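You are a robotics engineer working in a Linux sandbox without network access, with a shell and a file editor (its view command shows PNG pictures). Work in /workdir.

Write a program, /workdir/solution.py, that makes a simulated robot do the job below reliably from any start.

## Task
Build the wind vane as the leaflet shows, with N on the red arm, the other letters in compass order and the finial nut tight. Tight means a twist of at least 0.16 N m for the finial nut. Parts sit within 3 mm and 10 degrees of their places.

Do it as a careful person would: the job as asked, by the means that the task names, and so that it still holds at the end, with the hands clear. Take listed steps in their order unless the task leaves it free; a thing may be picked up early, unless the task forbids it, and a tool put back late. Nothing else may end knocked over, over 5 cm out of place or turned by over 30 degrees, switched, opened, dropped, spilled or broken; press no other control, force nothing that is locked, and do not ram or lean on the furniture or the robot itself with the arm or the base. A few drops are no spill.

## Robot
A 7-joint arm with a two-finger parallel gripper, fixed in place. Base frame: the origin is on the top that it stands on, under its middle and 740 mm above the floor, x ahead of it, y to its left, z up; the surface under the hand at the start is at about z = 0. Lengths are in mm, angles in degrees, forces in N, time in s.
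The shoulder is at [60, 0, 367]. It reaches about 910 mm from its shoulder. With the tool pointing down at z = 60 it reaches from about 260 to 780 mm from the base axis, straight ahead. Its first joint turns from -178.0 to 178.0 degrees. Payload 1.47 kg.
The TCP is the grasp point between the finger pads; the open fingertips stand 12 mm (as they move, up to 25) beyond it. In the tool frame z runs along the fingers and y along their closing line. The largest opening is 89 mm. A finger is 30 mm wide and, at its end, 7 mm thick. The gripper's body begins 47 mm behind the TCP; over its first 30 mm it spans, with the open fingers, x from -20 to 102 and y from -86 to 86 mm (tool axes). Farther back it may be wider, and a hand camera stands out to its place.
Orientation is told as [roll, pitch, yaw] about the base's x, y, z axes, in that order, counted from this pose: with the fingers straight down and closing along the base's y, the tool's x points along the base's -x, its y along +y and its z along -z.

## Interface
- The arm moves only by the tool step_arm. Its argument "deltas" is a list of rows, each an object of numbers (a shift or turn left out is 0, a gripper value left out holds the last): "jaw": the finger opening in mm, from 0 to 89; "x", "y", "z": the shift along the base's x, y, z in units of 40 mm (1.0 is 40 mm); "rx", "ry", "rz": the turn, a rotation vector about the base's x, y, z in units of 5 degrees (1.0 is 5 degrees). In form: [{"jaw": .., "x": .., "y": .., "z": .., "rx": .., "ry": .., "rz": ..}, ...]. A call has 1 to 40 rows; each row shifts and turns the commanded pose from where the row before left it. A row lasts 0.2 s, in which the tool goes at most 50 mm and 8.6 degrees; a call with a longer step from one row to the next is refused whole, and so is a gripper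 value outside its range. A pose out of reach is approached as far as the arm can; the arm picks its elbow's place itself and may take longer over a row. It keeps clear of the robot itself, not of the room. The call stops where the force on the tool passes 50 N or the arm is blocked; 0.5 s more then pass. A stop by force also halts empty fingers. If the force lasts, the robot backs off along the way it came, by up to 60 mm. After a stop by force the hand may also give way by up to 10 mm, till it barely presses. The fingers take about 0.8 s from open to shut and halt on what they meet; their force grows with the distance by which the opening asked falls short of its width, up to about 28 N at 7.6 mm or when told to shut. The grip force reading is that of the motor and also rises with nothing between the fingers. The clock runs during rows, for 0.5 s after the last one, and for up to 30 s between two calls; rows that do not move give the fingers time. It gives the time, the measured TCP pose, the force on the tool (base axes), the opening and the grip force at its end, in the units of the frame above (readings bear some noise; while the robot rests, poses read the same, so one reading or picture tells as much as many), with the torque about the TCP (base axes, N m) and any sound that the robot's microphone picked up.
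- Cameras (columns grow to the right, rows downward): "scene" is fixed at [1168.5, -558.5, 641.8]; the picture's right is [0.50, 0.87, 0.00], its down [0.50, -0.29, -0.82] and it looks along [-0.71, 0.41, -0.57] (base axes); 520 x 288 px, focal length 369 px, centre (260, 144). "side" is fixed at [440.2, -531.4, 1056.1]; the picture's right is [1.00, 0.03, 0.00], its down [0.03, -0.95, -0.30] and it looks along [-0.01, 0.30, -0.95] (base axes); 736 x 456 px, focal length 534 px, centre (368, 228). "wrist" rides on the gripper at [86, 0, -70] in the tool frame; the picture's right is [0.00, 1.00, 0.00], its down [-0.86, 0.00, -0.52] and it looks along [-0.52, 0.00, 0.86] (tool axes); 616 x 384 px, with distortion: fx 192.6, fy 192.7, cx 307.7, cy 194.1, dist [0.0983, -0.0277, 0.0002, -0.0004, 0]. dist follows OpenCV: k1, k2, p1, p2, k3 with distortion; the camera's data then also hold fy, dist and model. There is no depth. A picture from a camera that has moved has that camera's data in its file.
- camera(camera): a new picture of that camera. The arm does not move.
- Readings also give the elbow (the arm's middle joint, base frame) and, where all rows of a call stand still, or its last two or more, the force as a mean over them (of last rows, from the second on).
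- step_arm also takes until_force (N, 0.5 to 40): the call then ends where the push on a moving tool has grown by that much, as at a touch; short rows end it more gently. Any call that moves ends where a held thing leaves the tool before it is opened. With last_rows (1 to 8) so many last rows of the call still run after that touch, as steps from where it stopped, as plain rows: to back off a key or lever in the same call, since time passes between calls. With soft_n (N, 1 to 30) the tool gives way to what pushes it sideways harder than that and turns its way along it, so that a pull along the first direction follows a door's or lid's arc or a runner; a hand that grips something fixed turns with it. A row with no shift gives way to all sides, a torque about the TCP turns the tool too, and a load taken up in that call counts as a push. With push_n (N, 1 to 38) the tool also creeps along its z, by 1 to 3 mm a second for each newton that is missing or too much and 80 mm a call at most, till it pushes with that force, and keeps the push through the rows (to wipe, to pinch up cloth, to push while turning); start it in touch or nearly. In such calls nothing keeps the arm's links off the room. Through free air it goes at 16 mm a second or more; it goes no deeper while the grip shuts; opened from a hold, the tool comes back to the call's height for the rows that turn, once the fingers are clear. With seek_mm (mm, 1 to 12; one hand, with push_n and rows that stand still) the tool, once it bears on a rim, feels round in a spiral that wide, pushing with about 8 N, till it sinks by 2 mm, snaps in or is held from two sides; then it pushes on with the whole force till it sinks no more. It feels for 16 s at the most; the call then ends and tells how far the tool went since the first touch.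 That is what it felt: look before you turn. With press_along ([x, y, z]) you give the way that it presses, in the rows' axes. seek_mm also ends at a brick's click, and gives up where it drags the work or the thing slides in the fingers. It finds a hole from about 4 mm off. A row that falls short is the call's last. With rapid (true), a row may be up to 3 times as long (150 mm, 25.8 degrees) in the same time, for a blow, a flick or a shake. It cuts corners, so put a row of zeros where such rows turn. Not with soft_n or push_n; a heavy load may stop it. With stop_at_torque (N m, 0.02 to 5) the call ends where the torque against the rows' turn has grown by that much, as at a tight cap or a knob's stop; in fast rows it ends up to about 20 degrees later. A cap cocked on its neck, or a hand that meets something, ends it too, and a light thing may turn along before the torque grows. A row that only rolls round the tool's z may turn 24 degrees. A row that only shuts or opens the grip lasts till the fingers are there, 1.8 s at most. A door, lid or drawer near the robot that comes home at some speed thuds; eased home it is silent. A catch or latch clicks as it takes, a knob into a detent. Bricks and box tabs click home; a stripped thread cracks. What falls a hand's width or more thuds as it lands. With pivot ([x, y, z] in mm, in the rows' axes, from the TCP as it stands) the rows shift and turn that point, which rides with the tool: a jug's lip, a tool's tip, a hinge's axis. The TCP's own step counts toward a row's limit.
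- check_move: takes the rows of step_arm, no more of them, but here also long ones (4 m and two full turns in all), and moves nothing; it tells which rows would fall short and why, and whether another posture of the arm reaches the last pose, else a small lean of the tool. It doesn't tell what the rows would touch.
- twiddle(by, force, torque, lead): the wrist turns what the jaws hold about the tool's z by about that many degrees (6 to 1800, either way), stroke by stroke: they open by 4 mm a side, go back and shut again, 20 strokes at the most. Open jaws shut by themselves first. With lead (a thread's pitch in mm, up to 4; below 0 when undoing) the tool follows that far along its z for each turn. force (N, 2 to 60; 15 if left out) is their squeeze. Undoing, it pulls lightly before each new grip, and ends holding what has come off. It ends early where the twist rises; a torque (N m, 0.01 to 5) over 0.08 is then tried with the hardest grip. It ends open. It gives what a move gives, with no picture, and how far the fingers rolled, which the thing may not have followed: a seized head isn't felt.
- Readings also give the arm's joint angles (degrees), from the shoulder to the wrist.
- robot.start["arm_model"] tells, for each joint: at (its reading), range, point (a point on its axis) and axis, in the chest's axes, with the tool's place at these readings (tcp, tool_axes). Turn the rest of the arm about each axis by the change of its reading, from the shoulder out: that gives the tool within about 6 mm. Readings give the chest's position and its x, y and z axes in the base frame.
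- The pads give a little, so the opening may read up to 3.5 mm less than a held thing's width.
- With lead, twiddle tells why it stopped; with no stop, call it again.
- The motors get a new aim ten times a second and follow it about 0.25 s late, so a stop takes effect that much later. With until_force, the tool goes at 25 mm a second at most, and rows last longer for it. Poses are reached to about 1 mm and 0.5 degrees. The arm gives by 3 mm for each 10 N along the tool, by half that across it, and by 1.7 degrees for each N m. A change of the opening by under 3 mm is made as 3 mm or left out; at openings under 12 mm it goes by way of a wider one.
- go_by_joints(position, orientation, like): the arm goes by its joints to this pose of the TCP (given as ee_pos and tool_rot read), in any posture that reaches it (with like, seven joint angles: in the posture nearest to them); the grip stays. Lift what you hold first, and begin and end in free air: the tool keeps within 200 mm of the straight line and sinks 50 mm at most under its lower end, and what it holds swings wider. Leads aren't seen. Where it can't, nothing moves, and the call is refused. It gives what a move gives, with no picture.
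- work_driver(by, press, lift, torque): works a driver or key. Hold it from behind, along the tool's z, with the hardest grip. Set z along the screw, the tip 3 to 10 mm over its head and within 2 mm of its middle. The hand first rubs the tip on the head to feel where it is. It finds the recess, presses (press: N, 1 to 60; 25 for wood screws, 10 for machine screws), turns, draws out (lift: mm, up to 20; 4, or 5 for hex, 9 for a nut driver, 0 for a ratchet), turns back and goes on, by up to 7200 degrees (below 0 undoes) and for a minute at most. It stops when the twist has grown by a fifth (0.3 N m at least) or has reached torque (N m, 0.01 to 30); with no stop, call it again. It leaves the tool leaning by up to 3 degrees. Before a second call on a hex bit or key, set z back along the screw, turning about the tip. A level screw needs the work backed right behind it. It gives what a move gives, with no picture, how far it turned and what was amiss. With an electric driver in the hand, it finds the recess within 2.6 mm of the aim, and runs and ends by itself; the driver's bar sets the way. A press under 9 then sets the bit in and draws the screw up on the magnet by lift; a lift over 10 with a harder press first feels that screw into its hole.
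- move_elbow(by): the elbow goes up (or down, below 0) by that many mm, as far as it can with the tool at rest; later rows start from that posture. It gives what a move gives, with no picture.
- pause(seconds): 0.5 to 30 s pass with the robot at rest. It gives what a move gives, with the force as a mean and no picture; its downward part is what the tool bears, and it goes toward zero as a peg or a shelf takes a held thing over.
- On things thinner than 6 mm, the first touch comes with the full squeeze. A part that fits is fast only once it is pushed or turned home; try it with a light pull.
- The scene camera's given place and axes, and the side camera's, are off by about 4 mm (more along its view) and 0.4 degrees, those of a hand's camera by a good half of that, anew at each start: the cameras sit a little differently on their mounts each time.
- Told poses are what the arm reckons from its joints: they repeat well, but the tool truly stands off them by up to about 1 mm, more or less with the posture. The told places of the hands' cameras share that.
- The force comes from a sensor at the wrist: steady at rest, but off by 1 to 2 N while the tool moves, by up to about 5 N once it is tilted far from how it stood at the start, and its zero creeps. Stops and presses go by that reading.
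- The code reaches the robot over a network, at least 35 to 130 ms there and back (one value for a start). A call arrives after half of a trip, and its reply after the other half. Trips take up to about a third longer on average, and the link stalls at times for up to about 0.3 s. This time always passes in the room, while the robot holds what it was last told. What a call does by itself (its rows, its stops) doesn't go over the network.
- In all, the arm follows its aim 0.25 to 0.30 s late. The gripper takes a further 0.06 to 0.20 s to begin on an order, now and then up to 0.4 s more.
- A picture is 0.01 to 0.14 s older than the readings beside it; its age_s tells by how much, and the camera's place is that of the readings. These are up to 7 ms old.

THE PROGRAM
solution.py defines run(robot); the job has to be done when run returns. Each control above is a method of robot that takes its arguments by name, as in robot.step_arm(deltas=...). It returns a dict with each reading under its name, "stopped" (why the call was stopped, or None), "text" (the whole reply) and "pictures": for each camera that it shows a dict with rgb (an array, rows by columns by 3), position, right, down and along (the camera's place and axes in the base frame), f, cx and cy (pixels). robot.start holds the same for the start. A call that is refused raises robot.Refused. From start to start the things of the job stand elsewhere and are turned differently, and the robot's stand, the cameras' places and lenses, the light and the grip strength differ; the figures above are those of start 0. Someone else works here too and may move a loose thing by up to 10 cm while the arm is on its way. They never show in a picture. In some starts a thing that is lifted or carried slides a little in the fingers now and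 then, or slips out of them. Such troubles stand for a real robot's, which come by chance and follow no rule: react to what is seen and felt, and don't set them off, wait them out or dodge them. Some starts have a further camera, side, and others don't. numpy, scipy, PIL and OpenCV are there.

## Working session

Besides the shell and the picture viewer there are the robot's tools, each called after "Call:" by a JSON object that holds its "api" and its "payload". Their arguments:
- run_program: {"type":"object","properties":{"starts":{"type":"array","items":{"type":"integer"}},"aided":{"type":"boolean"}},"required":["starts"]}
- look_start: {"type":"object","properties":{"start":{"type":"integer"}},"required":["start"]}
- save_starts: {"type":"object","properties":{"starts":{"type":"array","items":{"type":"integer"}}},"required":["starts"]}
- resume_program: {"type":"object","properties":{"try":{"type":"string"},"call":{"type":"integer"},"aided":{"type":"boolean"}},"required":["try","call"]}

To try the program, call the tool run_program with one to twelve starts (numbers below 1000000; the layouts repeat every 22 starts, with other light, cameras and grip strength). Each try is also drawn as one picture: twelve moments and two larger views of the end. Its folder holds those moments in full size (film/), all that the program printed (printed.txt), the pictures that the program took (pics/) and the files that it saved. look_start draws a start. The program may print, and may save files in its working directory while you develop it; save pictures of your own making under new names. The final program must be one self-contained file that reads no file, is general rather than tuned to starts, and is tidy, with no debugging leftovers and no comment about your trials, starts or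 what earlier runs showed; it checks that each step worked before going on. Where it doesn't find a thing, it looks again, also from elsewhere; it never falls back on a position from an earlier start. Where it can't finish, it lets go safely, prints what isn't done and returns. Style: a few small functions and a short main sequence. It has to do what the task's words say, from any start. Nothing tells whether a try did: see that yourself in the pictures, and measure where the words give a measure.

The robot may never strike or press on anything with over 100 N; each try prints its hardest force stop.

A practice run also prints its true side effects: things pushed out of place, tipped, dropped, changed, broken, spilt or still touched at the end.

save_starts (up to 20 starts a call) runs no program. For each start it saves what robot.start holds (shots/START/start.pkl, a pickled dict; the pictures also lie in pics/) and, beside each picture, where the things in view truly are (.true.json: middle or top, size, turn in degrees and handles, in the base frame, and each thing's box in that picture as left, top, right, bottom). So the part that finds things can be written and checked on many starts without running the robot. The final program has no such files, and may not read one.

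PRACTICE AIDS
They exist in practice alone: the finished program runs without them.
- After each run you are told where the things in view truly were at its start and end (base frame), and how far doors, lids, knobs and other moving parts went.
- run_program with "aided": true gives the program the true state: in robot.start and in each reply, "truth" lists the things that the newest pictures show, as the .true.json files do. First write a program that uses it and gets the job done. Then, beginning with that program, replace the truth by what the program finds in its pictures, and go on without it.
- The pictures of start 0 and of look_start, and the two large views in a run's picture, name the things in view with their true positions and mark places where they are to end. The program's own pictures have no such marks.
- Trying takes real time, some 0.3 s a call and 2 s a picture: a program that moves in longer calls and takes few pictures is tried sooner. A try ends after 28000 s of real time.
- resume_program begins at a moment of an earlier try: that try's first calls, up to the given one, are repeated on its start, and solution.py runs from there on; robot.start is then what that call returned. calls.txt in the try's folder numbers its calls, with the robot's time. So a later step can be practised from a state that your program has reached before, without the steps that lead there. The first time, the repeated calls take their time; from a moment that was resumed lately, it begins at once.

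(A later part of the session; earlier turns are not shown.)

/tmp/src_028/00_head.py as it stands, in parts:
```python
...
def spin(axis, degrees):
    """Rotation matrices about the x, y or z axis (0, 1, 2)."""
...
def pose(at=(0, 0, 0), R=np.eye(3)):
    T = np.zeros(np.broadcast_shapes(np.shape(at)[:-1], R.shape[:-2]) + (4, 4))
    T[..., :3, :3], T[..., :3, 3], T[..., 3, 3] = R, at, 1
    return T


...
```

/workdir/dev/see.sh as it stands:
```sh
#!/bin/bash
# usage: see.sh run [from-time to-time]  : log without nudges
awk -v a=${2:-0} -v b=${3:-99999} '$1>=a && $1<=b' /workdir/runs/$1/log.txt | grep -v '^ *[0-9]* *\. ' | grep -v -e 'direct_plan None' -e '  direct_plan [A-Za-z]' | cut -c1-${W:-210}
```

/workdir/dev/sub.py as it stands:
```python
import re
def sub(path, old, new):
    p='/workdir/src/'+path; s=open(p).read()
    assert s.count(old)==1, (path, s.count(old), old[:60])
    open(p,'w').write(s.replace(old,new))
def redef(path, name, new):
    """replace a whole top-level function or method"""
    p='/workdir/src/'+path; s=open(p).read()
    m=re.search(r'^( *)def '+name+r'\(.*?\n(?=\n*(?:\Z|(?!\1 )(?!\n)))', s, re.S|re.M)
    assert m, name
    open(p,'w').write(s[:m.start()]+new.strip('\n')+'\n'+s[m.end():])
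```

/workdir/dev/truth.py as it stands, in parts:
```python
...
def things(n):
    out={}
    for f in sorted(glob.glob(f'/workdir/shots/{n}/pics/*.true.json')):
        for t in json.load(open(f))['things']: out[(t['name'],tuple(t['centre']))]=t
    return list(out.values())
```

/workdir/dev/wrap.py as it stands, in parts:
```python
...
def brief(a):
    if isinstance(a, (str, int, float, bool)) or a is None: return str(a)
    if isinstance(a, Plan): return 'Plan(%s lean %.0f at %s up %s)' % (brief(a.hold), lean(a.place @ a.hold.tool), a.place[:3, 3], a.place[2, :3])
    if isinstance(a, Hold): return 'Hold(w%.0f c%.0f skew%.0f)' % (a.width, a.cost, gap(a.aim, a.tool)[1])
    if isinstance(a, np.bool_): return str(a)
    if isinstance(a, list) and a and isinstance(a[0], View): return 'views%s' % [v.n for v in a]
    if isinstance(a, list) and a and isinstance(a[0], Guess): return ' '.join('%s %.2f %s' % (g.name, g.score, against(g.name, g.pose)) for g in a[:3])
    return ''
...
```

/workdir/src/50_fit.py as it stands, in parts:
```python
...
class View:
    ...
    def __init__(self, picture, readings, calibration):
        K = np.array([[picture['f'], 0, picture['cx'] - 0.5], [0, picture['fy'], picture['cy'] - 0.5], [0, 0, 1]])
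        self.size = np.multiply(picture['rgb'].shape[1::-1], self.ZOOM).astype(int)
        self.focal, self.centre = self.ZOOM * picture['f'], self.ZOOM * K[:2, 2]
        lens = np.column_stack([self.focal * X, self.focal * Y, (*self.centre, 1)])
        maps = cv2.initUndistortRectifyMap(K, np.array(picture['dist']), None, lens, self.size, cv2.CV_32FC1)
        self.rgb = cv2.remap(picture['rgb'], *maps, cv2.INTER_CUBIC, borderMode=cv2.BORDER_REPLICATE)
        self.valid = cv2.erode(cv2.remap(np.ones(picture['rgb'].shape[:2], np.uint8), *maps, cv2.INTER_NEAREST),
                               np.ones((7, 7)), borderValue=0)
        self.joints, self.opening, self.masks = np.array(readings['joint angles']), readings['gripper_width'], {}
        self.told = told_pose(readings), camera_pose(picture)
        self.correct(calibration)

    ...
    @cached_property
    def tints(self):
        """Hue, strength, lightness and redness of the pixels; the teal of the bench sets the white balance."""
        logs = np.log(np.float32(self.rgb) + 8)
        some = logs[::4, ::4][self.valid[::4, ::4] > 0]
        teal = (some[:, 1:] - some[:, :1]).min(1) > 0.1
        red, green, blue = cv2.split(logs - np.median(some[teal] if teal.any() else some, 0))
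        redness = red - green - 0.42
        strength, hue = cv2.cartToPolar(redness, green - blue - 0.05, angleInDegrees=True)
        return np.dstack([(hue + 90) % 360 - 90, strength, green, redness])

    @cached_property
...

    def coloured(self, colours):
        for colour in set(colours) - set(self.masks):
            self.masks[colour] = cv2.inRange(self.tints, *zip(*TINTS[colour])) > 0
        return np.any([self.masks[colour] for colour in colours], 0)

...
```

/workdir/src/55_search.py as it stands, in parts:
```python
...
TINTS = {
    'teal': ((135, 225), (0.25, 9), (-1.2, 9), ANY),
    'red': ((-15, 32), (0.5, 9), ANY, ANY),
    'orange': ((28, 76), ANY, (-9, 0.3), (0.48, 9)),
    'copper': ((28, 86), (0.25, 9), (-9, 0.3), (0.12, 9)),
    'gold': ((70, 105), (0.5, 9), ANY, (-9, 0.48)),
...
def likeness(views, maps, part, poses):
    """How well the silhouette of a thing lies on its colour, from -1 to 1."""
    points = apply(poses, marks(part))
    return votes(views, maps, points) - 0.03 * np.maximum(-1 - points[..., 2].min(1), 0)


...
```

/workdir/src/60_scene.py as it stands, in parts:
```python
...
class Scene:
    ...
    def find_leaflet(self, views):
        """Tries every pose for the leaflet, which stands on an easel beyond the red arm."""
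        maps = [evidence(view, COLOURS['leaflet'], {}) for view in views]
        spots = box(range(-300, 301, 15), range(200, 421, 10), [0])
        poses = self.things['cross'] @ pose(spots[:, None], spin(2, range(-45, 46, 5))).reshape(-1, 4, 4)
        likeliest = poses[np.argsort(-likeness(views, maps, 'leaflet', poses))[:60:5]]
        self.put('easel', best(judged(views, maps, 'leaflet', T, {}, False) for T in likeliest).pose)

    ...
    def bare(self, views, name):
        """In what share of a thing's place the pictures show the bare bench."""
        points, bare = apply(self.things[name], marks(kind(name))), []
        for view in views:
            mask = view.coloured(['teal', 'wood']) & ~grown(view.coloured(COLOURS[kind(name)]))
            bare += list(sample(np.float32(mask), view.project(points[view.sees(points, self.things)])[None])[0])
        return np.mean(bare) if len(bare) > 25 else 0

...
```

Call:
{"api": "run_program", "payload": {"starts": [4,24,2,14,16,5,12,23], "aided": true}}

```text
start 4: the program did not end by itself; ended at 74 s after 53 calls; force stops 0; side effects: none; picture: runs/032_start4/film.png
truly, at the start (base frame, mm): north letter middle [650.0, 354.0, 27.0], turned 2.0 degrees; east letter middle [598.0, 483.0, 27.0], turned 133.0 degrees; south letter middle [491.0, 523.0, 27.0], turned -99.0 degrees; west letter middle [684.0, 401.0, 27.0], turned -60.0 degrees; ball bearing middle [425.0, 101.0, 5.0], turned 6.0 degrees; cup hub middle [582.0, 558.0, 11.0], turned 114.0 degrees; wind scoop middle [290.0, -3.0, 9.0], turned 146.0 degrees; wind scoop middle [306.0, 102.0, 30.0], turned 170.0 degrees; wind scoop middle [208.0, 45.0, 9.0], turned -137.0 degrees; hub cover middle [452.0, 27.0, 15.0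], turned -79.0 degrees; fish vane middle [287.0, 347.0, 32.0], turned 42.0 degrees; finial nut middle [284.0, 262.0, 14.0], turned 68.0 degrees; cup board middle [256.0, 134.0, 10.0], turned -128.0 degrees; leaflet middle [755.0, 64.0, 133.0], turned -136.0 degrees; compass cross middle [484.0, 293.0, 73.0], turned -135.0 degrees
truly, at the end (base frame, mm): north letter middle [650.0, 354.0, 27.0], turned 2.0 degrees; east letter middle [598.0, 483.0, 27.0], turned 133.0 degrees; south letter middle [491.0, 523.0, 27.0], turned -99.0 degrees; west letter middle [684.0, 401.0, 27.0], turned -60.0 degrees; ball bearing middle [425.0, 101.0, 5.0], turned 6.0 degrees; cup hub middle [582.0, 558.0, 11.0], turned 114.0 degrees; wind scoop middle [290.0, -3.0, 9.0], turned 146.0 degrees; wind scoop middle [306.0, 102.0, 30.0], turned 170.0 degrees; wind scoop middle [208.0, 45.0, 9.0], turned -137.0 degrees; hub cover middle [452.0, 27.0, 15.0], turned -79.0 degrees; fish vane middle [287.0, 347.0, 32.0], turned 42.0 degrees; finial nut middle [284.0, 262.0, 14.0], turned 68.0 degrees; compass cross middle [484.0, 293.0, 73.0], turned -135.0 degrees; vane rest middle [306.0, 389.0, 12.0], turned -133.0 degrees; leaflet middle [755.0, 64.0, 133.0], turned -136.0 degrees; cup board middle [256.0, 134.0, 10.0], turned -128.0 degrees

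start 24: the program ran to its end; ended at 1834 s after 933 calls; force stops 0; side effects: none; picture: runs/032_start24/film.png
truly, at the start (base frame, mm): north letter middle [664.0, -315.0, 27.0], turned -137.0 degrees; east letter middle [464.0, -387.0, 27.0], turned -56.0 degrees; south letter middle [766.0, -462.0, 27.0], turned 47.0 degrees; west letter middle [759.0, -182.0, 27.0], turned -152.0 degrees; ball bearing middle [691.0, -447.0, 5.0], turned 106.0 degrees; cup hub middle [745.0, -333.0, 11.0], turned 14.0 degrees; wind scoop middle [293.0, 57.0, 16.0], turned -131.0 degrees; wind scoop middle [376.0, -69.0, 9.0], turned 55.0 degrees; wind scoop middle [332.0, -290.0, 9.0], turned 170.0 degrees; hub cover middle [194.0, -117.0, 15.0], turned -65.0 degrees; fish vane middle [521.0, 35.0, 20.0], turned 152.0 degrees; finial nut middle [379.0, 143.0, 14.0], turned -63.0 degrees; compass cross middle [506.0, -202.0, 73.0], turned 135.0 degrees; cup board middle [313.0, -17.0, 10.0], turned 127.0 degrees; leaflet middle [313.0, -477.0, 133.0], turned 130.0 degrees; vane rest middle [627.0, -82.0, 12.0], turned 135.0 degrees
truly, at the end (base frame, mm): north letter middle [431.0, -276.0, 41.0], turned 135.0 degrees; east letter middle [431.0, -128.0, 41.0], turned 135.0 degrees; south letter middle [579.0, -128.0, 41.0], turned 135.0 degrees; west letter middle [580.0, -276.0, 41.0], turned 135.0 degrees; ball bearing middle [505.0, -202.0, 55.0], turned -117.0 degrees; cup hub middle [505.0, -202.0, 71.0], turned -117.0 degrees; wind scoop middle [510.0, -250.0, 85.0], turned -87.0 degrees; wind scoop middle [545.0, -174.0, 85.0], turned 33.0 degrees; wind scoop middle [462.0, -181.0, 85.0], turned 153.0 degrees; hub cover middle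 [505.0, -202.0, 97.0], turned -133.0 degrees; fish vane middle [513.0, -210.0, 132.0], turned 135.0 degrees; finial nut middle [505.0, -202.0, 148.0], turned -139.0 degrees; compass cross middle [505.0, -202.0, 73.0], turned 135.0 degrees; leaflet middle [313.0, -477.0, 133.0], turned 130.0 degrees; vane rest middle [627.0, -82.0, 12.0], turned 135.0 degrees; cup board middle [313.0, -17.0, 10.0], turned 127.0 degrees
scoop 1: it is not where it was
scoop 1: it is not where it was
The wind vane is built.

start 2: the program ran to its end; ended at 2072 s after 1072 calls; force stops 0; side effects: none; picture: runs/032_start2/film.png
truly, at the start (base frame, mm): north letter middle [664.0, -315.0, 27.0], turned -137.0 degrees; east letter middle [464.0, -387.0, 27.0], turned -56.0 degrees; south letter middle [767.0, -461.0, 27.0], turned 47.0 degrees; west letter middle [759.0, -182.0, 27.0], turned -152.0 degrees; ball bearing middle [691.0, -446.0, 5.0], turned 106.0 degrees; cup hub middle [745.0, -332.0, 11.0], turned 14.0 degrees; wind scoop middle [293.0, 57.0, 16.0], turned -131.0 degrees; wind scoop middle [376.0, -69.0, 9.0], turned 55.0 degrees; wind scoop middle [332.0, -290.0, 9.0], turned 170.0 degrees; hub cover middle [194.0, -117.0, 15.0], turned -65.0 degrees; fish vane middle [521.0, 35.0, 20.0], turned 152.0 degrees; finial nut middle [379.0, 143.0, 14.0], turned -63.0 degrees; cup board middle [313.0, -17.0, 10.0], turned 127.0 degrees; vane rest middle [627.0, -82.0, 12.0], turned 135.0 degrees; compass cross middle [506.0, -201.0, 73.0], turned 135.0 degrees
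truly, at the end (base frame, mm): north letter middle [431.0, -276.0, 41.0], turned 135.0 degrees; east letter middle [431.0, -128.0, 41.0], turned 135.0 degrees; south letter middle [580.0, -128.0, 41.0], turned 134.0 degrees; west letter middle [580.0, -277.0, 41.0], turned 134.0 degrees; ball bearing middle [505.0, -202.0, 55.0], turned 90.0 degrees; cup hub middle [506.0, -202.0, 71.0], turned 164.0 degrees; wind scoop middle [517.0, -155.0, 85.0], turned 74.0 degrees; wind scoop middle [540.0, -236.0, 85.0], turned -46.0 degrees; wind scoop middle [459.0, -216.0, 85.0], turned -166.0 degrees; hub cover middle [505.0, -202.0, 97.0], turned -95.0 degrees; fish vane middle [513.0, -210.0, 132.0], turned 135.0 degrees; finial nut middle [505.0, -202.0, 148.0], turned -47.0 degrees; compass cross middle [505.0, -202.0, 73.0], turned 135.0 degrees; vane rest middle [627.0, -82.0, 12.0], turned 135.0 degrees; leaflet middle [313.0, -477.0, 133.0], turned 130.0 degrees; cup board middle [313.0, -17.0, 10.0], turned 127.0 degrees
scoop 2: it does not sit on its seat
cover: the held thing left the tool; the commanded pose is now the measured one
The wind vane is built.

start 14: the program did not end by itself; ended at 80 s after 58 calls; force stops 0; side effects: none; picture: runs/032_start14/film.png
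truly, at the start (base frame, mm): north letter middle [892.0, 46.0, 27.0], turned -133.0 degrees; east letter middle [803.0, -110.0, 27.0], turned 113.0 degrees; south letter middle [583.0, -235.0, 27.0], turned -26.0 degrees; west letter middle [724.0, 95.0, 27.0], turned -174.0 degrees; ball bearing middle [777.0, 98.0, 5.0], turned -109.0 degrees; cup hub middle [722.0, -164.0, 11.0], turned -167.0 degrees; wind scoop middle [283.0, 91.0, 9.0], turned 33.0 degrees; wind scoop middle [272.0, 12.0, 17.0], turned -22.0 degrees; wind scoop middle [353.0, -214.0, 9.0], turned 142.0 degrees; hub cover middle [233.0, -203.0, 15.0], turned 68.0 degrees; fish vane middle [425.0, 135.0, 32.0], turned 0.0 degrees; finial nut middle [323.0, -332.0, 14.0], turned 158.0 degrees; vane rest middle [512.0, 155.0, 12.0], turned -178.0 degrees; cup board middle [308.0, -30.0, 10.0], turned 148.0 degrees; compass cross middle [550.0, -35.0, 73.0], turned -180.0 degrees
truly, at the end (base frame, mm): north letter middle [892.0, 46.0, 27.0], turned -133.0 degrees; east letter middle [803.0, -110.0, 27.0], turned 113.0 degrees; south letter middle [583.0, -235.0, 27.0], turned -26.0 degrees; west letter middle [724.0, 95.0, 27.0], turned -174.0 degrees; ball bearing middle [777.0, 98.0, 5.0], turned -109.0 degrees; cup hub middle [722.0, -164.0, 11.0], turned -167.0 degrees; wind scoop middle [283.0, 91.0, 9.0], turned 33.0 degrees; wind scoop middle [272.0, 12.0, 17.0], turned -22.0 degrees; wind scoop middle [353.0, -214.0, 9.0], turned 142.0 degrees; hub cover middle [233.0, -203.0, 15.0], turned 68.0 degrees; fish vane middle [425.0, 135.0, 32.0], turned 0.0 degrees; finial nut middle [323.0, -332.0, 14.0], turned 158.0 degrees; compass cross middle [550.0, -35.0, 73.0], turned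 -180.0 degrees; vane rest middle [512.0, 155.0, 12.0], turned -178.0 degrees; cup board middle [308.0, -30.0, 10.0], turned 148.0 degrees; leaflet middle [667.0, -375.0, 133.0], turned -178.0 degrees

start 16: the program ran to its end; ended at 1884 s after 985 calls; force stops 0; side effects: none; picture: runs/032_start16/film.png
truly, at the start (base frame, mm): north letter middle [349.0, 48.0, 27.0], turned 52.0 degrees; east letter middle [203.0, -34.0, 27.0], turned -136.0 degrees; south letter middle [283.0, 91.0, 27.0], turned -3.0 degrees; west letter middle [348.0, -34.0, 27.0], turned 127.0 degrees; ball bearing middle [394.0, 341.0, 5.0], turned -82.0 degrees; cup hub middle [177.0, 108.0, 11.0], turned 36.0 degrees; wind scoop middle [732.0, 240.0, 21.0], turned -142.0 degrees; wind scoop middle [741.0, 397.0, 10.0], turned 135.0 degrees; wind scoop middle [568.0, 562.0, 9.0], turned 76.0 degrees; hub cover middle [463.0, 507.0, 15.0], turned -127.0 degrees; fish vane middle [585.0, 37.0, 32.0], turned 50.0 degrees; finial nut middle [469.0, 417.0, 14.0], turned 161.0 degrees; vane rest middle [585.0, 37.0, 12.0], turned 50.0 degrees; compass cross middle [470.0, 166.0, 73.0], turned 45.0 degrees
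truly, at the end (base frame, mm): north letter middle [395.0, 240.0, 41.0], turned 45.0 degrees; east letter middle [542.0, 240.0, 41.0], turned 45.0 degrees; south letter middle [543.0, 92.0, 41.0], turned 45.0 degrees; west letter middle [394.0, 92.0, 41.0], turned 46.0 degrees; ball bearing middle [469.0, 166.0, 55.0], turned 156.0 degrees; cup hub middle [469.0, 166.0, 71.0], turned -72.0 degrees; wind scoop middle [476.0, 214.0, 85.0], turned 78.0 degrees; wind scoop middle [423.0, 149.0, 85.0], turned -162.0 degrees; wind scoop middle [506.0, 135.0, 85.0], turned -42.0 degrees; hub cover middle [469.0, 166.0, 97.0], turned 67.0 degrees; fish vane middle [461.0, 158.0, 132.0], turned 45.0 degrees; finial nut middle [469.0, 166.0, 148.0], turned -165.0 degrees; compass cross middle [469.0, 166.0, 73.0], turned 45.0 degrees; vane rest middle [584.0, 36.0, 12.0], turned 50.0 degrees; cup board middle [716.0, 278.0, 10.0], turned 36.0 degrees; leaflet middle [240.0, 369.0, 133.0], turned 52.0 degrees
scoop 1: it is not where it was
scoop 2: the jaws missed it
scoop 2: the jaws missed it
The wind vane is built.

start 5: the program ran to its end; ended at 1588 s after 838 calls; force stops 0; side effects: none; picture: runs/032_start5/film.png
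truly, at the start (base frame, mm): north letter middle [25.0, -222.0, 27.0], turned -62.0 degrees; east letter middle [83.0, -278.0, 27.0], turned 91.0 degrees; south letter middle [120.0, -173.0, 27.0], turned 109.0 degrees; west letter middle [95.0, -327.0, 27.0], turned -10.0 degrees; ball bearing middle [261.0, -62.0, 5.0], turned 100.0 degrees; cup hub middle [113.0, -393.0, 11.0], turned 10.0 degrees; wind scoop middle [660.0, -101.0, 9.0], turned -60.0 degrees; wind scoop middle [592.0, -268.0, 21.0], turned 80.0 degrees; wind scoop middle [632.0, -396.0, 9.0], turned -44.0 degrees; hub cover middle [752.0, -44.0, 15.0], turned 125.0 degrees; fish vane middle [320.0, -379.0, 32.0], turned -175.0 degrees; finial nut middle [509.0, -295.0, 14.0], turned -148.0 degrees; vane rest middle [356.0, -381.0, 12.0], turned -3.0 degrees; compass cross middle [350.0, -215.0, 73.0], turned 0.0 degrees
truly, at the end (base frame, mm): north letter middle [348.0, -109.0, 41.0], turned 1.0 degrees; east letter middle [453.0, -214.0, 41.0], turned -1.0 degrees; south letter middle [348.0, -319.0, 41.0], turned 0.0 degrees; west letter middle [244.0, -214.0, 41.0], turned -1.0 degrees; ball bearing middle [348.0, -214.0, 55.0], turned -38.0 degrees; cup hub middle [348.0, -214.0, 71.0], turned 113.0 degrees; wind scoop middle [344.0, -262.0, 85.0], turned -97.0 degrees; wind scoop middle [391.0, -193.0, 85.0], turned 24.0 degrees; wind scoop middle [308.0, -187.0, 85.0], turned 144.0 degrees; hub cover middle [348.0, -214.0, 97.0], turned 85.0 degrees; fish vane middle [337.0, -214.0, 132.0], turned 0.0 degrees; finial nut middle [348.0, -214.0, 148.0], turned -152.0 degrees; compass cross middle [348.0, -214.0, 73.0], turned 0.0 degrees; vane rest middle [356.0, -381.0, 12.0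], turned -3.0 degrees; cup board middle [614.0, -277.0, 10.0], turned -5.0 degrees; leaflet middle [373.0, 139.0, 133.0], turned -2.0 degrees
The wind vane is built.

start 12: the program ran to its end; ended at 1547 s after 805 calls; force stops 0; side effects: none; picture: runs/032_start12/film.png
truly, at the start (base frame, mm): north letter middle [753.0, -241.0, 27.0], turned -87.0 degrees; east letter middle [492.0, 80.0, 27.0], turned 176.0 degrees; south letter middle [743.0, -135.0, 27.0], turned -66.0 degrees; west letter middle [751.0, -86.0, 27.0], turned -22.0 degrees; ball bearing middle [619.0, -313.0, 5.0], turned 109.0 degrees; cup hub middle [876.0, -157.0, 11.0], turned 147.0 degrees; wind scoop middle [200.0, -231.0, 9.0], turned -43.0 degrees; wind scoop middle [366.0, -93.0, 9.0], turned 90.0 degrees; wind scoop middle [305.0, -72.0, 21.0], turned -83.0 degrees; hub cover middle [222.0, -393.0, 15.0], turned 132.0 degrees; fish vane middle [778.0, 52.0, 20.0], turned 8.0 degrees; finial nut middle [377.0, 10.0, 14.0], turned 68.0 degrees; vane rest middle [550.0, 35.0, 12.0], turned 180.0 degrees; compass cross middle [550.0, -135.0, 73.0], turned -180.0 degrees; cup board middle [295.0, -128.0, 10.0], turned -179.0 degrees
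truly, at the end (base frame, mm): north letter middle [549.0, -240.0, 41.0], turned -179.0 degrees; east letter middle [445.0, -135.0, 41.0], turned 180.0 degrees; south letter middle [550.0, -30.0, 41.0], turned 179.0 degrees; west letter middle [654.0, -135.0, 41.0], turned 0.0 degrees; ball bearing middle [550.0, -135.0, 55.0], turned 77.0 degrees; cup hub middle [549.0, -135.0, 71.0], turned 56.0 degrees; wind scoop middle [591.0, -160.0, 85.0], turned -34.0 degrees; wind scoop middle [507.0, -158.0, 85.0], turned -154.0 degrees; wind scoop middle [551.0, -87.0, 85.0], turned 86.0 degrees; hub cover middle [550.0, -135.0, 97.0], turned -150.0 degrees; fish vane middle [561.0, -135.0, 132.0], turned 180.0 degrees; finial nut middle [550.0, -135.0, 148.0], turned -124.0 degrees; compass cross middle [550.0, -135.0, 73.0], turned 180.0 degrees; leaflet middle [573.0, -466.0, 133.0], turned 174.0 degrees; vane rest middle [550.0, 35.0, 12.0], turned 180.0 degrees; cup board middle [295.0, -128.0, 10.0], turned -179.0 degrees
The wind vane is built.

start 23: the program ran to its end; ended at 1931 s after 1029 calls; force stops 0; side effects: none; picture: runs/032_start23/film.png
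truly, at the start (base frame, mm): north letter middle [690.0, -62.0, 27.0], turned -101.0 degrees; east letter middle [568.0, -313.0, 27.0], turned -72.0 degrees; south letter middle [627.0, -71.0, 27.0], turned 129.0 degrees; west letter middle [681.0, 4.0, 27.0], turned -71.0 degrees; ball bearing middle [683.0, -153.0, 5.0], turned -101.0 degrees; cup hub middle [814.0, -30.0, 11.0], turned -111.0 degrees; wind scoop middle [91.0, -219.0, 9.0], turned -30.0 degrees; wind scoop middle [282.0, -76.0, 9.0], turned 78.0 degrees; wind scoop middle [152.0, -312.0, 9.0], turned 19.0 degrees; hub cover middle [305.0, -311.0, 15.0], turned -92.0 degrees; fish vane middle [294.0, 24.0, 25.0], turned -177.0 degrees; finial nut middle [159.0, -244.0, 14.0], turned -176.0 degrees; cup board middle [205.0, -115.0, 10.0], turned -180.0 degrees; compass cross middle [450.0, -135.0, 73.0], turned -180.0 degrees; leaflet middle [478.0, -471.0, 133.0], turned -175.0 degrees
truly, at the end (base frame, mm): north letter middle [450.0, -240.0, 41.0], turned -179.0 degrees; east letter middle [345.0, -135.0, 41.0], turned -180.0 degrees; south letter middle [450.0, -30.0, 41.0], turned -179.0 degrees; west letter middle [554.0, -135.0, 41.0], turned 0.0 degrees; ball bearing middle [449.0, -135.0, 55.0], turned -32.0 degrees; cup hub middle [450.0, -135.0, 71.0], turned 29.0 degrees; wind scoop middle [472.0, -92.0, 85.0], turned 60.0 degrees; wind scoop middle [475.0, -176.0, 85.0], turned -60.0 degrees; wind scoop middle [401.0, -136.0, 85.0], turned 179.0 degrees; hub cover middle [449.0, -135.0, 97.0], turned 7.0 degrees; fish vane middle [461.0, -135.0, 132.0], turned 179.0 degrees; finial nut middle [449.0, -135.0, 148.0], turned -134.0 degrees; compass cross middle [449.0, -135.0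, 73.0], turned -180.0 degrees; leaflet middle [478.0, -471.0, 133.0], turned -175.0 degrees; vane rest middle [460.0, 33.0, 12.0], turned -177.0 degrees; cup board middle [205.0, -115.0, 10.0], turned -180.0 degrees
scoop 1: it does not go on
The wind vane is built.
```

```bash
cd /workdir; for s in 4 14; do echo == $s; ls runs/032_start$s; cat runs/032_start$s/printed.txt | tail -5; tail -5 runs/032_start$s/log.txt | cut -c1-200; tail -2 runs/032_start$s/calls.txt; ls runs/032_start$s/pics | wc -l; done; dmesg 2>/dev/null | tail -5; cat /sys/fs/cgroup/memory.events /sys/fs/cgroup/memory.max /sys/fs/cgroup/memory.peak 2>/dev/null; free -m
```

```text
== 4
calls.txt
film
film.png
log.txt
pics
printed.txt
solution.py
   74   . 0.0 [540.2 307.3 165.7] F [ 0.  -0.4  0.1] 0.0
   74   fit leaflet [1, 2, 3, 4, 5, 6, 7, 8, 9, 10, 11, 12, 13, 14, 15, 16, 17, 18, 19] share 0.65 moved [-2.1  3.1  1.5] [-0.7  0.2 -0.6] err[ 0.7 -2.5 -1.1][-0.  0. -0.]
   74   -> search board 0.91 err[-0.5  0.7 -0.8][ 0. -0. -0.] board 0.91 err[-0.5  0.7 -0.8][ 0. -0. -0.] board 0.87 err[-0.5  0.7 -0.7][  0.  -0. 180.] 2s
   74   -> search rest 0.86 err[-0.5  0.1 -0.1][-0. -0.  0.] rest 0.81 err[-0.4  0.2 -0.1][   0.   -0. -180.] rest 0.76 err[ 2.   2.9 -0.3][  -0.   -0. -180.] 1s
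   74   -> search N 0.92 err[-0.1 -0.1 -0. ][0. 0. 0.] N 0.81 err[-0.1 -0.1 -0.1][  -0.    0. -180.] N 0.81 err[-0.1 -0.1 -0.1][  -0.    0. -180.] 2s
52 71.2 s camera
53 73.5 s step_arm
44
== 14
calls.txt
film
film.png
log.txt
pics
printed.txt
solution.py
   72   CAL err[ 1.   0.2 -0.5][ 0. -0.  0.] [ 0.  1. -0. -0. -0. -1. -0.] [-1.4  0.2 -2. ] [-0.   0.1 -0.1] clarity 0.76
   80   . 0.0 [593.8 -49.5 161.1] F [ 0.  -0.1  0.1] 0.0
   80   fit leaflet [1, 2, 3, 4, 5, 6, 7, 8, 9, 10, 11, 12, 13, 14, 15, 16, 17, 18, 19, 20, 21] share 0.70 moved [ 1.  -0.5  1.6] [ 0.1 -0.3  0.3] err[ 2.3 -1.3  0.2][-0. -0.  1.]
   80   -> search board 0.90 err[ 0.2 -0.1 -1.5][0. 0. 0.] board 0.87 err[ 0.2 -0.1 -1.5][  -0.    0. -180.] board 0.86 err[ 0.4  0.1 -1.3][ 0. -0.  0.] 2s
   80   -> search rest 1.00 err[ 0.7  0.2 -0.5][-0.  0.  0.] rest 0.97 err[ 0.7  0.3 -0.5][  -0.   -0. -180.] rest 0.50 err[-206.5 -191.    -0. ][   0.   -0. -148.] 1s
57 72.7 s camera
58 80.3 s step_arm
48
               total        used        free      shared  buff/cache   available
Mem:            3984         287        3782          13          77        3696
Swap:              0           0           0
```

```bash
cd /workdir && grep -n "tints\|\.masks" src/*.py dev/*.py | cut -c1-120; python - <<'E'
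import sys; sys.path.insert(0,'dev')
from sub import *
sub('50_fit.py',"self.joints, self.opening, self.masks = np.array(readings['joint angles']), readings['gripper_width'], {}","self.joints, self.opening = np.array(readings['joint angles']), readings['gripper_width']")
sub('50_fit.py','''    def tints(self):
        """Hue, strength, lightness and redness of the pixels; the teal of the bench sets the white balance."""''','''    def masks(self):
        """For each colour its pixels, packed as bits; the teal of the bench sets the white balance."""''')
sub('50_fit.py',"""        return np.dstack([(hue + 90) % 360 - 90, strength, green, redness])
""","""        tints = np.dstack([(hue + 90) % 360 - 90, strength, green, redness])
        return {colour: np.packbits(cv2.inRange(tints, *zip(*limits))) for colour, limits in TINTS.items()}
""")
redef('50_fit.py','coloured','''    def coloured(self, colours):
        bits = np.bitwise_or.reduce([self.masks[colour] for colour in colours])
        return np.unpackbits(bits, count=self.valid.size).reshape(self.valid.shape) > 0
''')
sub('60_scene.py',"""        poses = self.things['cross'] @ pose(spots[:, None], spin(2, range(-45, 46, 5))).reshape(-1, 4, 4)
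        likeliest = poses[np.argsort(-likeness(views, maps, 'leaflet', poses))[:60:5]]
""","""        poses = self.things['cross'] @ pose(spots, spin(2, range(-45, 46, 5))[:, None])
        scores = np.ravel([likeness(views, maps, 'leaflet', row) for row in poses])
        likeliest = np.vstack(poses)[np.argsort(-scores)[:60:5]]
""")
E
OMP_NUM_THREADS=1 python /tmp/m.py
```

```text
src/50_fit.py:72:        self.joints, self.opening, self.masks = np.array(readings['joint angles']), readings['gripper_w
src/50_fit.py:85:    def tints(self):
src/50_fit.py:104:        for colour in set(colours) - set(self.masks):
src/50_fit.py:105:            self.masks[colour] = cv2.inRange(self.tints, *zip(*TINTS[colour])) > 0
src/50_fit.py:106:        return np.any([self.masks[colour] for colour in colours], 0)
import 85 MB peak; 85 now
19 views 136 MB peak; 136 now
leaflet 215 MB peak; 216 now
cal 262 MB peak; 262 now
discover 53s 404 MB peak; 349 now
freed 404 MB peak; 347 now
plans 404 MB peak; 351 now
staging 404 MB peak; 351 now
```

View /workdir/runs/032_start23/film.png

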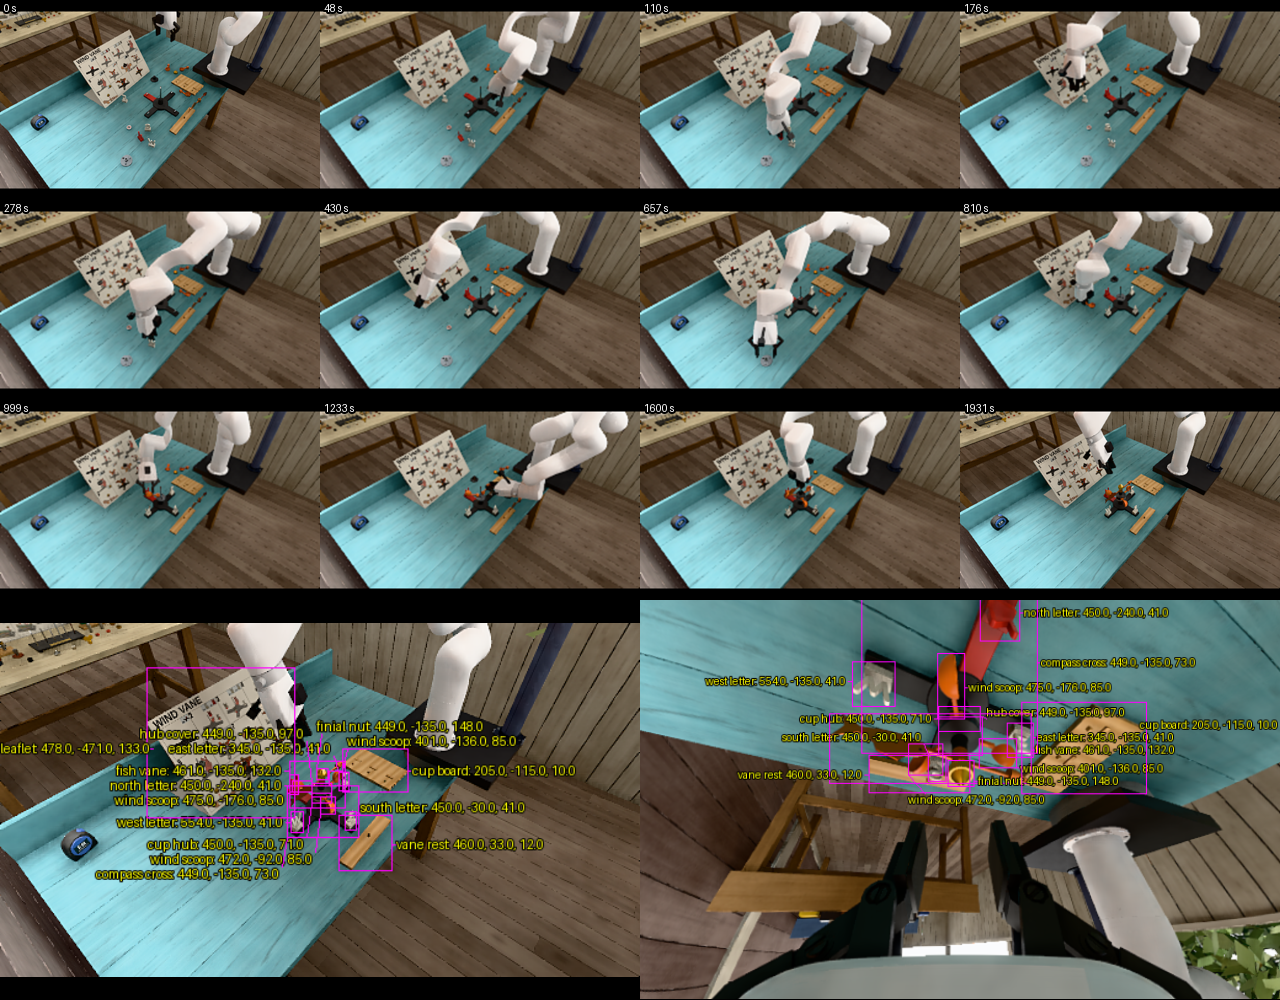

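```bash
cd /workdir; cat > dev/brief.sh <<'E'
#!/bin/bash
# usage: brief.sh run from to : the gist of a log
W=${W:-190} /workdir/dev/see.sh $1 $2 $3 | grep -vE "fit cross|-> look|^ *[0-9]* *(lower|press|release|carry|-> lower|confirm|slide_on|set_down|fit_bearing|screw_on_nut|inspect|grip) " | uniq -f1
E
chmod +x dev/brief.sh; for s in 24 2 16 23; do grep -n "!! advance" runs/032_start$s/log.txt | cut -c1-100; done; grep -c HOP runs/032_start*/log.txt; grep -h END runs/032_start*/log.txt
```

```text
423:  947  !! advance it is not where it was
429:  967  !! advance it is not where it was
511: 1156  !! advance it does not sit on its seat
648: 1506  !! advance the held thing left the tool; the commanded pose is now the measured one
358:  826  !! advance it is not where it was
470: 1016  !! advance the jaws missed it
485: 1052  !! advance the jaws missed it
513: 1067  !! advance it does not go on
runs/032_start12/log.txt:0
runs/032_start14/log.txt:0
runs/032_start16/log.txt:1
runs/032_start2/log.txt:1
runs/032_start23/log.txt:6
runs/032_start24/log.txt:2
runs/032_start4/log.txt:0
runs/032_start5/log.txt:0
 1547  END cpu 160
 1883  END cpu 189
 2072  END cpu 223
 1931  END cpu 181
 1833  END cpu 195
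 1588  END cpu 175
```

```bash
cd /workdir && grep -h HOP runs/032_start*/log.txt | cut -c1-200; echo; W=170 dev/brief.sh 032_start23 860 1100 | head -30;  awk '$1>=925 && $1<=1000' runs/032_start23/log.txt | grep "^ *[0-9]* *\. " | cut -c1-110 | awk 'NR<=26'
```

```text
  198      HOP refused [-123.4   17.8   95.8  158.3  -12.    51.2 -100.5] [-109.6  -19.1  113.   137.4    5.6   38.7  -14.5]
  346      HOP refused [-47.7  24.   47.2  65.8  19.6  35.1  64.5] [-67.3 -15.   89.7  87.9  23.2  55.5 105.1]
   57     HOP False 2.0s [-33.8  -0.4   7.1 150.6   8.1  25.2  41.7] [-16.4   2.2 -13.5 145.3  27.7  33.4 108. ] [-33.7   2.1   3.7 145.4  26.2  33.2 109.5]
   59     HOP False 1.3s [-33.7   2.1   3.7 145.4  26.2  33.2 109.5] [-16.4   2.2 -13.5 145.3  27.7  33.4 108. ] [-33.7   2.1   3.7 145.3  26.2  33.2 109.3]
   60     HOP False 1.2s [-33.7   2.1   3.7 145.3  26.2  33.2 109.3] [-16.4   2.2 -13.5 145.3  27.7  33.4 108. ] [-33.7   2.1   3.7 145.3  26.2  33.2 109.3]
   61     HOP False 1.3s [-33.7   2.1   3.7 145.3  26.2  33.2 109.3] [-16.4   2.2 -13.5 145.3  27.7  33.4 108. ] [-33.7   2.1   3.7 145.3  26.2  33.2 109.3]
   63     HOP False 1.1s [-33.7   2.1   3.7 145.3  26.2  33.2 109.3] [-16.4   2.2 -13.5 145.3  27.7  33.4 108. ] [-33.7   2.1   3.7 145.3  26.2  33.2 109.3]
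   66     HOP False 1.1s [-33.7   2.1   3.7 145.3  26.2  33.2 109.3] [-16.4   2.2 -13.5 145.3  27.7  33.4 108. ] [-33.7   2.1   3.7 145.3  26.2  33.2 109.3]
 1240      HOP refused [ 103.    53.   -62.6  156.2 -146.5   34.7 -132.3] [ 111.8   16.5  -88.1  129.3 -102.9   51.   -75.5]
 1242      HOP refused [ 105.6   47.3  -59.3  154.2 -150.1   43.5 -132.2] [ 113.4   12.7  -86.   128.  -105.8   56.9  -75.2]

  912    INHAND scoop 1 69 lean 60 camup -0.9 nominal err[-0.3  1.7 -0.9][-0.  0.  0.] used err[-0.3  1.9 -0.6][ 3. -1.  0.] w 36.0
  912    fit hub [69] share 0.52 moved [-0.2  0.2  0.1] [ 0.4  0.1 -3.7] err[-0.6  4.7 -0.7][0. 1.]
  970    INHAND scoop 1 70 lean 60 camup -0.9 nominal err[-0.1  1.4 -0.6][ 0.  0. -0.] used err[ 0.4  1.4 -0.8][ 4. -0.  1.] w 36.0
  970    fit hub [70] share 0.53 moved [ 0.2  0.3 -0.1] [  0.3  -0.  -10.4] err[-0.   4.6 -1.1][0. 1.]
 1028   !! slide_on it does not go on
 1028   let_go scoop 1 Hold(w36 c16 skew0)
 1029    parking_plan scoop 1 Hold(w36 c16 skew0)
 1029    -> parking_plan Plan(Hold(w36 c16 skew0) lean 30 at [685.4 -40.3  12.1] up [ 0. -1.  0.]) 0s
 1036     INHAND scoop 1 71 lean 30 camup 0.5 nominal err[-0.6  1.3 -1. ][-155.   91.    0.] used err[-0.3  0.8 -3.7][-154.   93.   -2.] w 36.0
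 1067   spin hub [ -0.2   0.2 -15.9] err[ 0.4  1.8 -0.2][0. 2.] yaw on cross -29
 1067  !! advance it does not go on
 1067  advance scoop 1
 1090    -> search scoop 0.79 err[ 0.3  2.5 -0.7][ 1. -1.  0.] scoop 0.55 err[1.2 1.6 7.5][-68.  24.  10.] scoop 0.54 err[1.3 1.8 8.6][-81.  31.  13.] 1s
 1090   -> direct_plan Plan(Hold(w36 c18 skew0) lean 60 at [ 459.7 -148.6   67.7] up [-0.  0.  1.]) 0s
 1097    fit scoop 1 [77] share 0.65 moved [ 0.4 -0.9 -0. ] [-0.1  0.6  0.3] err[ 0.7  1.6 -0.7][ 1. -1.  1.]
  925     . [ 0.  -0.  -0.9] [ 495.8 -186.1  107.8] F [ 1.  -0.5  2.1] 36.0
  929     . circle 1.1 [ 495.5 -186.2  107.8] F [1.1 0.  2.7] 36.0
  932     . circle 1.7 [ 495.6 -187.   107.8] F [ 0.4 -1.1  3.6] 36.0
  934    . [0. 0. 4.] [ 495.1 -186.3  110.9] F [ 0.6  0.  -1.1] 36.0
  935     . [ 1.3  1.  -0.9] [ 496.3 -185.2  109.8] F [ 0.5 -0.2 -0.9] 36.0
  937     . [ 0.5  0.3 -0.9] [ 497.1 -184.8  109. ] F [ 0.6 -0.3 -0.9] 36.0
  938     . [ 0.  -0.1 -0.9] [ 497.  -184.7  109. ] F [ 0.5 -0.3 -0.7] 36.0
  940     . [-0.  -0.1 -0.9] [ 497.3 -184.8  108.2] F [ 0.7 -0.5  0.1] 36.0
  942     . [ 0.  -0.1 -0.9] [ 497.6 -185.1  108. ] F [ 0.8 -0.5  2.1] 36.0
  945     . circle 1.1 [ 497.7 -185.5  107.8] F [0.6 0.  2.9] 36.0
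  949     . circle 1.7 [ 497.7 -185.5  107.9] F [ 1.  -0.6  2.6] 36.0
  950    . [0. 0. 4.] [ 497.5 -185.3  111. ] F [ 0.6 -0.3 -0.8] 36.0
  952     . [-2.9 -1.1 -0.9] [ 495.3 -185.8  110. ] F [ 0.5 -0.3 -0.7] 36.0
  953     . [-1.3 -0.7 -0.9] [ 493.5 -187.1  109.8] F [ 0.7  0.  -0.9] 36.0
  955     . [-0.1  0.1 -0.9] [ 493.5 -187.2  108.8] F [ 0.9  0.1 -1.1] 36.0
  956     . [ 0.   0.  -0.9] [ 493.5 -187.3  108.2] F [ 1.1 -0.3  0.9] 36.0
  960     . circle 1.1 [ 493.5 -186.9  108.2] F [ 1.  -0.1 -0.3] 36.0
  961     . [ 0.1 -0.  -0.9] [ 493.7 -187.1  108. ] F [ 1.3 -0.4  1.8] 36.0
  965     . circle 1.7 [ 493.6 -187.6  107.9] F [ 1.4 -0.5  2.8] 36.0
  966    . [0. 0. 4.] [ 493.5 -186.7  110.9] F [ 1.2 -0.3 -1.1] 36.0
  975    . 0.0 [ 485.5 -193.5  113.4] F [ 0.5 -0.2 -0.8] 36.0
  976     . [ 1.3 -1.2 -2.6] [ 486.9 -195.6  110.7] F [ 0.6 -0.1 -0.9] 36.0
  978     . [ 0.3  0.2 -0.9] [ 487.9 -194.6  109.6] F [ 0.8 -0.1 -1.2] 36.0
  979     . [-0.4 -0.5 -0.9] [ 487.2 -195.7  109.5] F [ 0.6 -0.1 -0.9] 36.0
  981     . [ 0.1  0.3 -0.9] [ 487.  -195.5  108.5] F [ 0.4 -0.1 -0.6] 36.0
  982     . [-0.   0.  -0.9] [ 487.1 -195.7  108.2] F [ 0.9 -0.2  1.8] 36.0
```

```bash
cd /workdir && W=170 dev/brief.sh 032_start2 1030 1260 | head -40; echo; W=190 dev/brief.sh 032_start16 790 1110 | head -50
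```

```text
 1115     spin hub [-0.1  0.3 28.1] err[ 0.6 -0.4  0.1][ 1. -1.] yaw on cross 30
 1115     fit scoop 2 [82, 83] share 0.19 moved [-0.1  1.7 -0.3] [ 2.   3.5 -0.8] err[ 26.3  14.1 -41.6][ 2.  3. 18.]
 1136     spin hub [ 0.1 -0.1 -0.9] err[ 0.2 -0.6  0.4][ 0. -1.] yaw on cross 29
 1136     fit scoop 2 [84, 85, 86] share 0.14 moved [-1.2  0.4 -2.1] [-3.2  1.9 -1. ] err[ 24.3  12.  -43.1][-3.  2. 17.]
 1136     lose scoop 2
 1136    !! confirm it does not sit on its seat
 1136   !! slide_on it does not sit on its seat
 1156   spin hub [-0.   0.1  1. ] err[ 0.  -0.6  0.4][ 1. -1.] yaw on cross 30
 1156  !! advance it does not sit on its seat
 1156  advance scoop 2
 1156   find_on_cross scoop 2
 1176    spin hub [-0.   0.  -0.1] err[ 0.2 -0.6  0.4][ 1. -1.] yaw on cross 30
 1176   -> find_on_cross False 2s
 1176   find_again scoop 2
 1197    -> search scoop 0.88 err[-0.4 -0.4 -0.8][29.  9. -0.] scoop 0.88 err[-0.4 -0.4 -0.9][29.  9. -0.] scoop 0.86 err[-0.2 -0.5 -0.4][30.  4. -1.] 1s
 1197    discovered scoop 2 err[-0.4 -0.4 -0.8][29.  9. -0.] |
 1197   -> find_again True 3s
 1216    -> search scoop 0.81 err[-0.6 -0.8 -0.2][30.  6. -1.] scoop 0.66 err[ 0.2 -0.8  0.5][30. -1. -0.] scoop 0.48 err[-3.1 -0.1 -0.4][28. 35. -0.] 1s
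 1216   staging_plan scoop 2
 1216    -> direct_plan Plan(Hold(w36 c31 skew0) lean 60 at [ 518.8 -215.4   68.6] up [ 0. -0.  1.]) 0s
 1216   -> staging_plan Plan(Hold(w36 c36 skew0) lean 40 at [271.7 224.7  12.1] up [ 0. -1.  0.]) 1s
 1222    fit scoop 2 [97] share 0.69 moved [-0.2 -0.2  0.3] [-1.1 -0.5  0. ] err[-0.9 -1.  -0.3][28.  8. -1.]
 1228    shut 35.9 F [ 3.7 -0.5  2.4] lean 31
 1239    INHAND scoop 2 98 lean 40 camup 0.6 nominal err[ 0.1  0.  -2.1][-0.  3. -0.] used err[ 1.  -0.7 -2.1][ 2.  4. -1.] w 35.9
 1259  advance scoop 2

  796     spin hub [ 0.   0.3 -0.2] err[-0.4  0.4 -0.4][ 0. -0.] yaw on cross 120
  796     fit hub [58, 59] share 0.53 moved [-0.  0. -0.] [ 0.   0.6 -0.1] err[-0.4  0.4 -0.5][ 1. -0.]
  796  advance scoop 1
  818    -> search scoop 0.83 err[-0.6  0.6 -0.8][-2.  1. -0.] scoop 0.65 err[-1.2  0.3  0.8][-0. 12.  1.] scoop 0.62 err[ 0.7  0.7 -2.8][ -4. -15.  -1.] 1s
  818   staging_plan scoop 1
  818    -> direct_plan Plan(Hold(w36 c31 skew0) lean 59 at [481.2 153.6  67.3] up [-0. -0.  1.]) 1s
  818   -> staging_plan Plan(Hold(w14 c15 skew0) lean 10 at [432.8 -73.8  12.1] up [ 0. -1.  0.]) 1s
  826    fit scoop 1 [63] share 0.06 moved [-0.6  0.1 -0. ] [ 0.   0.1 -0.6] err[-0.9  0.7 -1. ][-2. -1. -1.]
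  826   !! grip it is not where it was
  826  !! advance it is not where it was
  826  advance scoop 1
  843    -> search scoop 0.83 err[-0.   0.4 -0.9][-2.  2. -0.] scoop 0.67 err[ 0.2  0.5 -2.1][-2. -7.  0.] scoop 0.51 err[8.3 0.1 7.4][  10. -171.  -20.] 1s
  843   staging_plan scoop 1
  843    -> direct_plan Plan(Hold(w36 c31 skew0) lean 59 at [481.2 153.6  67.3] up [-0. -0.  1.]) 1s
  843   -> staging_plan Plan(Hold(w14 c25 skew0) lean 30 at [ 333.7 -172.7   12.1] up [ 0. -1.  0.]) 1s
  852    fit scoop 1 [67] share 0.66 moved [-0.3 -0.2 -0.3] [-1.4 -0.6  0.6] err[-0.3  0.2 -1.2][-3.  1.  0.]
  857    shut 13.7 F [-0.6  0.3 -1.3] lean 31
  872    INHAND scoop 1 68 lean 30 camup 0.5 nominal err[ 0.4 -0.2 -1.7][ 3. -2.  1.] used err[-0.2 -0.1 -1.8][ 3. -2.  0.] w 13.7
  890  advance scoop 1
  907    -> search scoop 0.86 err[-0.5 -0.  -0.7][ 2.  1. -1.] scoop 0.86 err[-0.5 -0.  -0.7][ 2.  0. -1.] scoop 0.76 err[-0.4  0.  -0.5][ 0. -3. -1.] 1s
  907   -> direct_plan Plan(Hold(w36 c33 skew0) lean 59 at [481.2 153.6  67.3] up [-0. -0.  1.]) 0s
  912    fit scoop 1 [72] share 0.60 moved [-1.   1.4 -0.8] [-0.3 -1.2  0.3] err[-1.6  1.4 -1.5][ 1. -1. -0.]
  918    shut 35.6 F [ 0.7 -0.1  0.2] lean 30
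  929    INHAND scoop 1 73 lean 59 camup 0.9 nominal err[ 0.8  1.7 -1.6][-0.  1.  1.] used err[ 1.   1.5 -1.6][-1.  1.  0.] w 35.6
  929    fit hub [73] share 0.40 moved [0.  0.3 0.1] [ 0.  -0.   3.2] err[-0.4  0.6 -1.1][1. 3.]
  983     spin hub [-0.  -0.2  3.1] err[ 0.4  0.3 -0.5][ 1. -0.] yaw on cross 126
  983     fit scoop 1 [74, 75] share 0.59 moved [-0.5 -0.3 -1.3] [3.5 1.2 0.4] err[0.5 1.  0.1][3. 2. 0.]
  983  advance scoop 2
 1001    -> search scoop 0.85 err[-0.4 -0.1  0.5][-0. -1. -0.] scoop 0.84 err[-0.4 -0.1  0.7][ 0. -2.  0.] scoop 0.66 err[ 0.4  0.1 -0.3][-7.  9. -2.] 1s
 1001   staging_plan scoop 2
 1001   -> staging_plan None 1s
 1001   staging_plan scoop 2
 1001    staging_plan scoop 2
 1001    -> staging_plan Plan(Hold(w36 c121 skew0) lean 30 at [ 435.5 -140.7    0.3] up [0. 0. 1.]) 1s
 1001   -> staging_plan Plan(Hold(w36 c106 skew0) lean 28 at [ 468.2 -101.3    8.9] up [-0.  1. -0.]) 1s
 1008    fit scoop 2 [79] share 0.65 moved [ 0.3 -0.6  0.5] [0.1 0.6 0.2] err[ 0.1 -0.6  0.3][-2.  2. -0.]
 1013    shut 30.8 F [-0.3  0.3  1.3] lean 28
 1016   !! grip the jaws missed it
 1016  !! advance the jaws missed it
 1016  advance scoop 2
 1032    -> search scoop 0.83 err[-0.1 -0.2  0.5][-1.  0. -0.] scoop 0.71 err[-0.8 -0.4  1.2][  4. -10.   2.] scoop 0.55 err[ 1.3 -0.1 -1.1][-13.  19.  -4.] 1s
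 1032   staging_plan scoop 2
 1032    -> direct_plan Plan(Hold(w36 c41 skew0) lean 50 at [452.6 159.8  67.8] up [ 0. -0.  1.]) 1s
 1032   -> staging_plan Plan(Hold(w36 c182 skew0) lean 62 at [425.  -87.7  16.3] up [ 0.9 -0.4  0. ]) 1s
 1043    fit scoop 2 [83] share 0.62 moved [ 0.1 -0.5 -0.1] [ 1.3 -0.3  0.8] err[ 0.  -0.6  0.3][-0.  2.  1.]
 1050    shut 31.2 F [-0.7  0.3  2.1] lean 59
 1052   !! grip the jaws missed it
 1052  !! advance the jaws missed it
 1052  advance scoop 2
 1070    -> search scoop 0.85 err[-0.3  0.   0.7][-0. -1. -0.] scoop 0.84 err[-0.3  0.   0.8][ 1. -2.  0.] scoop 0.57 err[ 0.9  0.2 -0.8][-13.  18.  -4.] 1s
```

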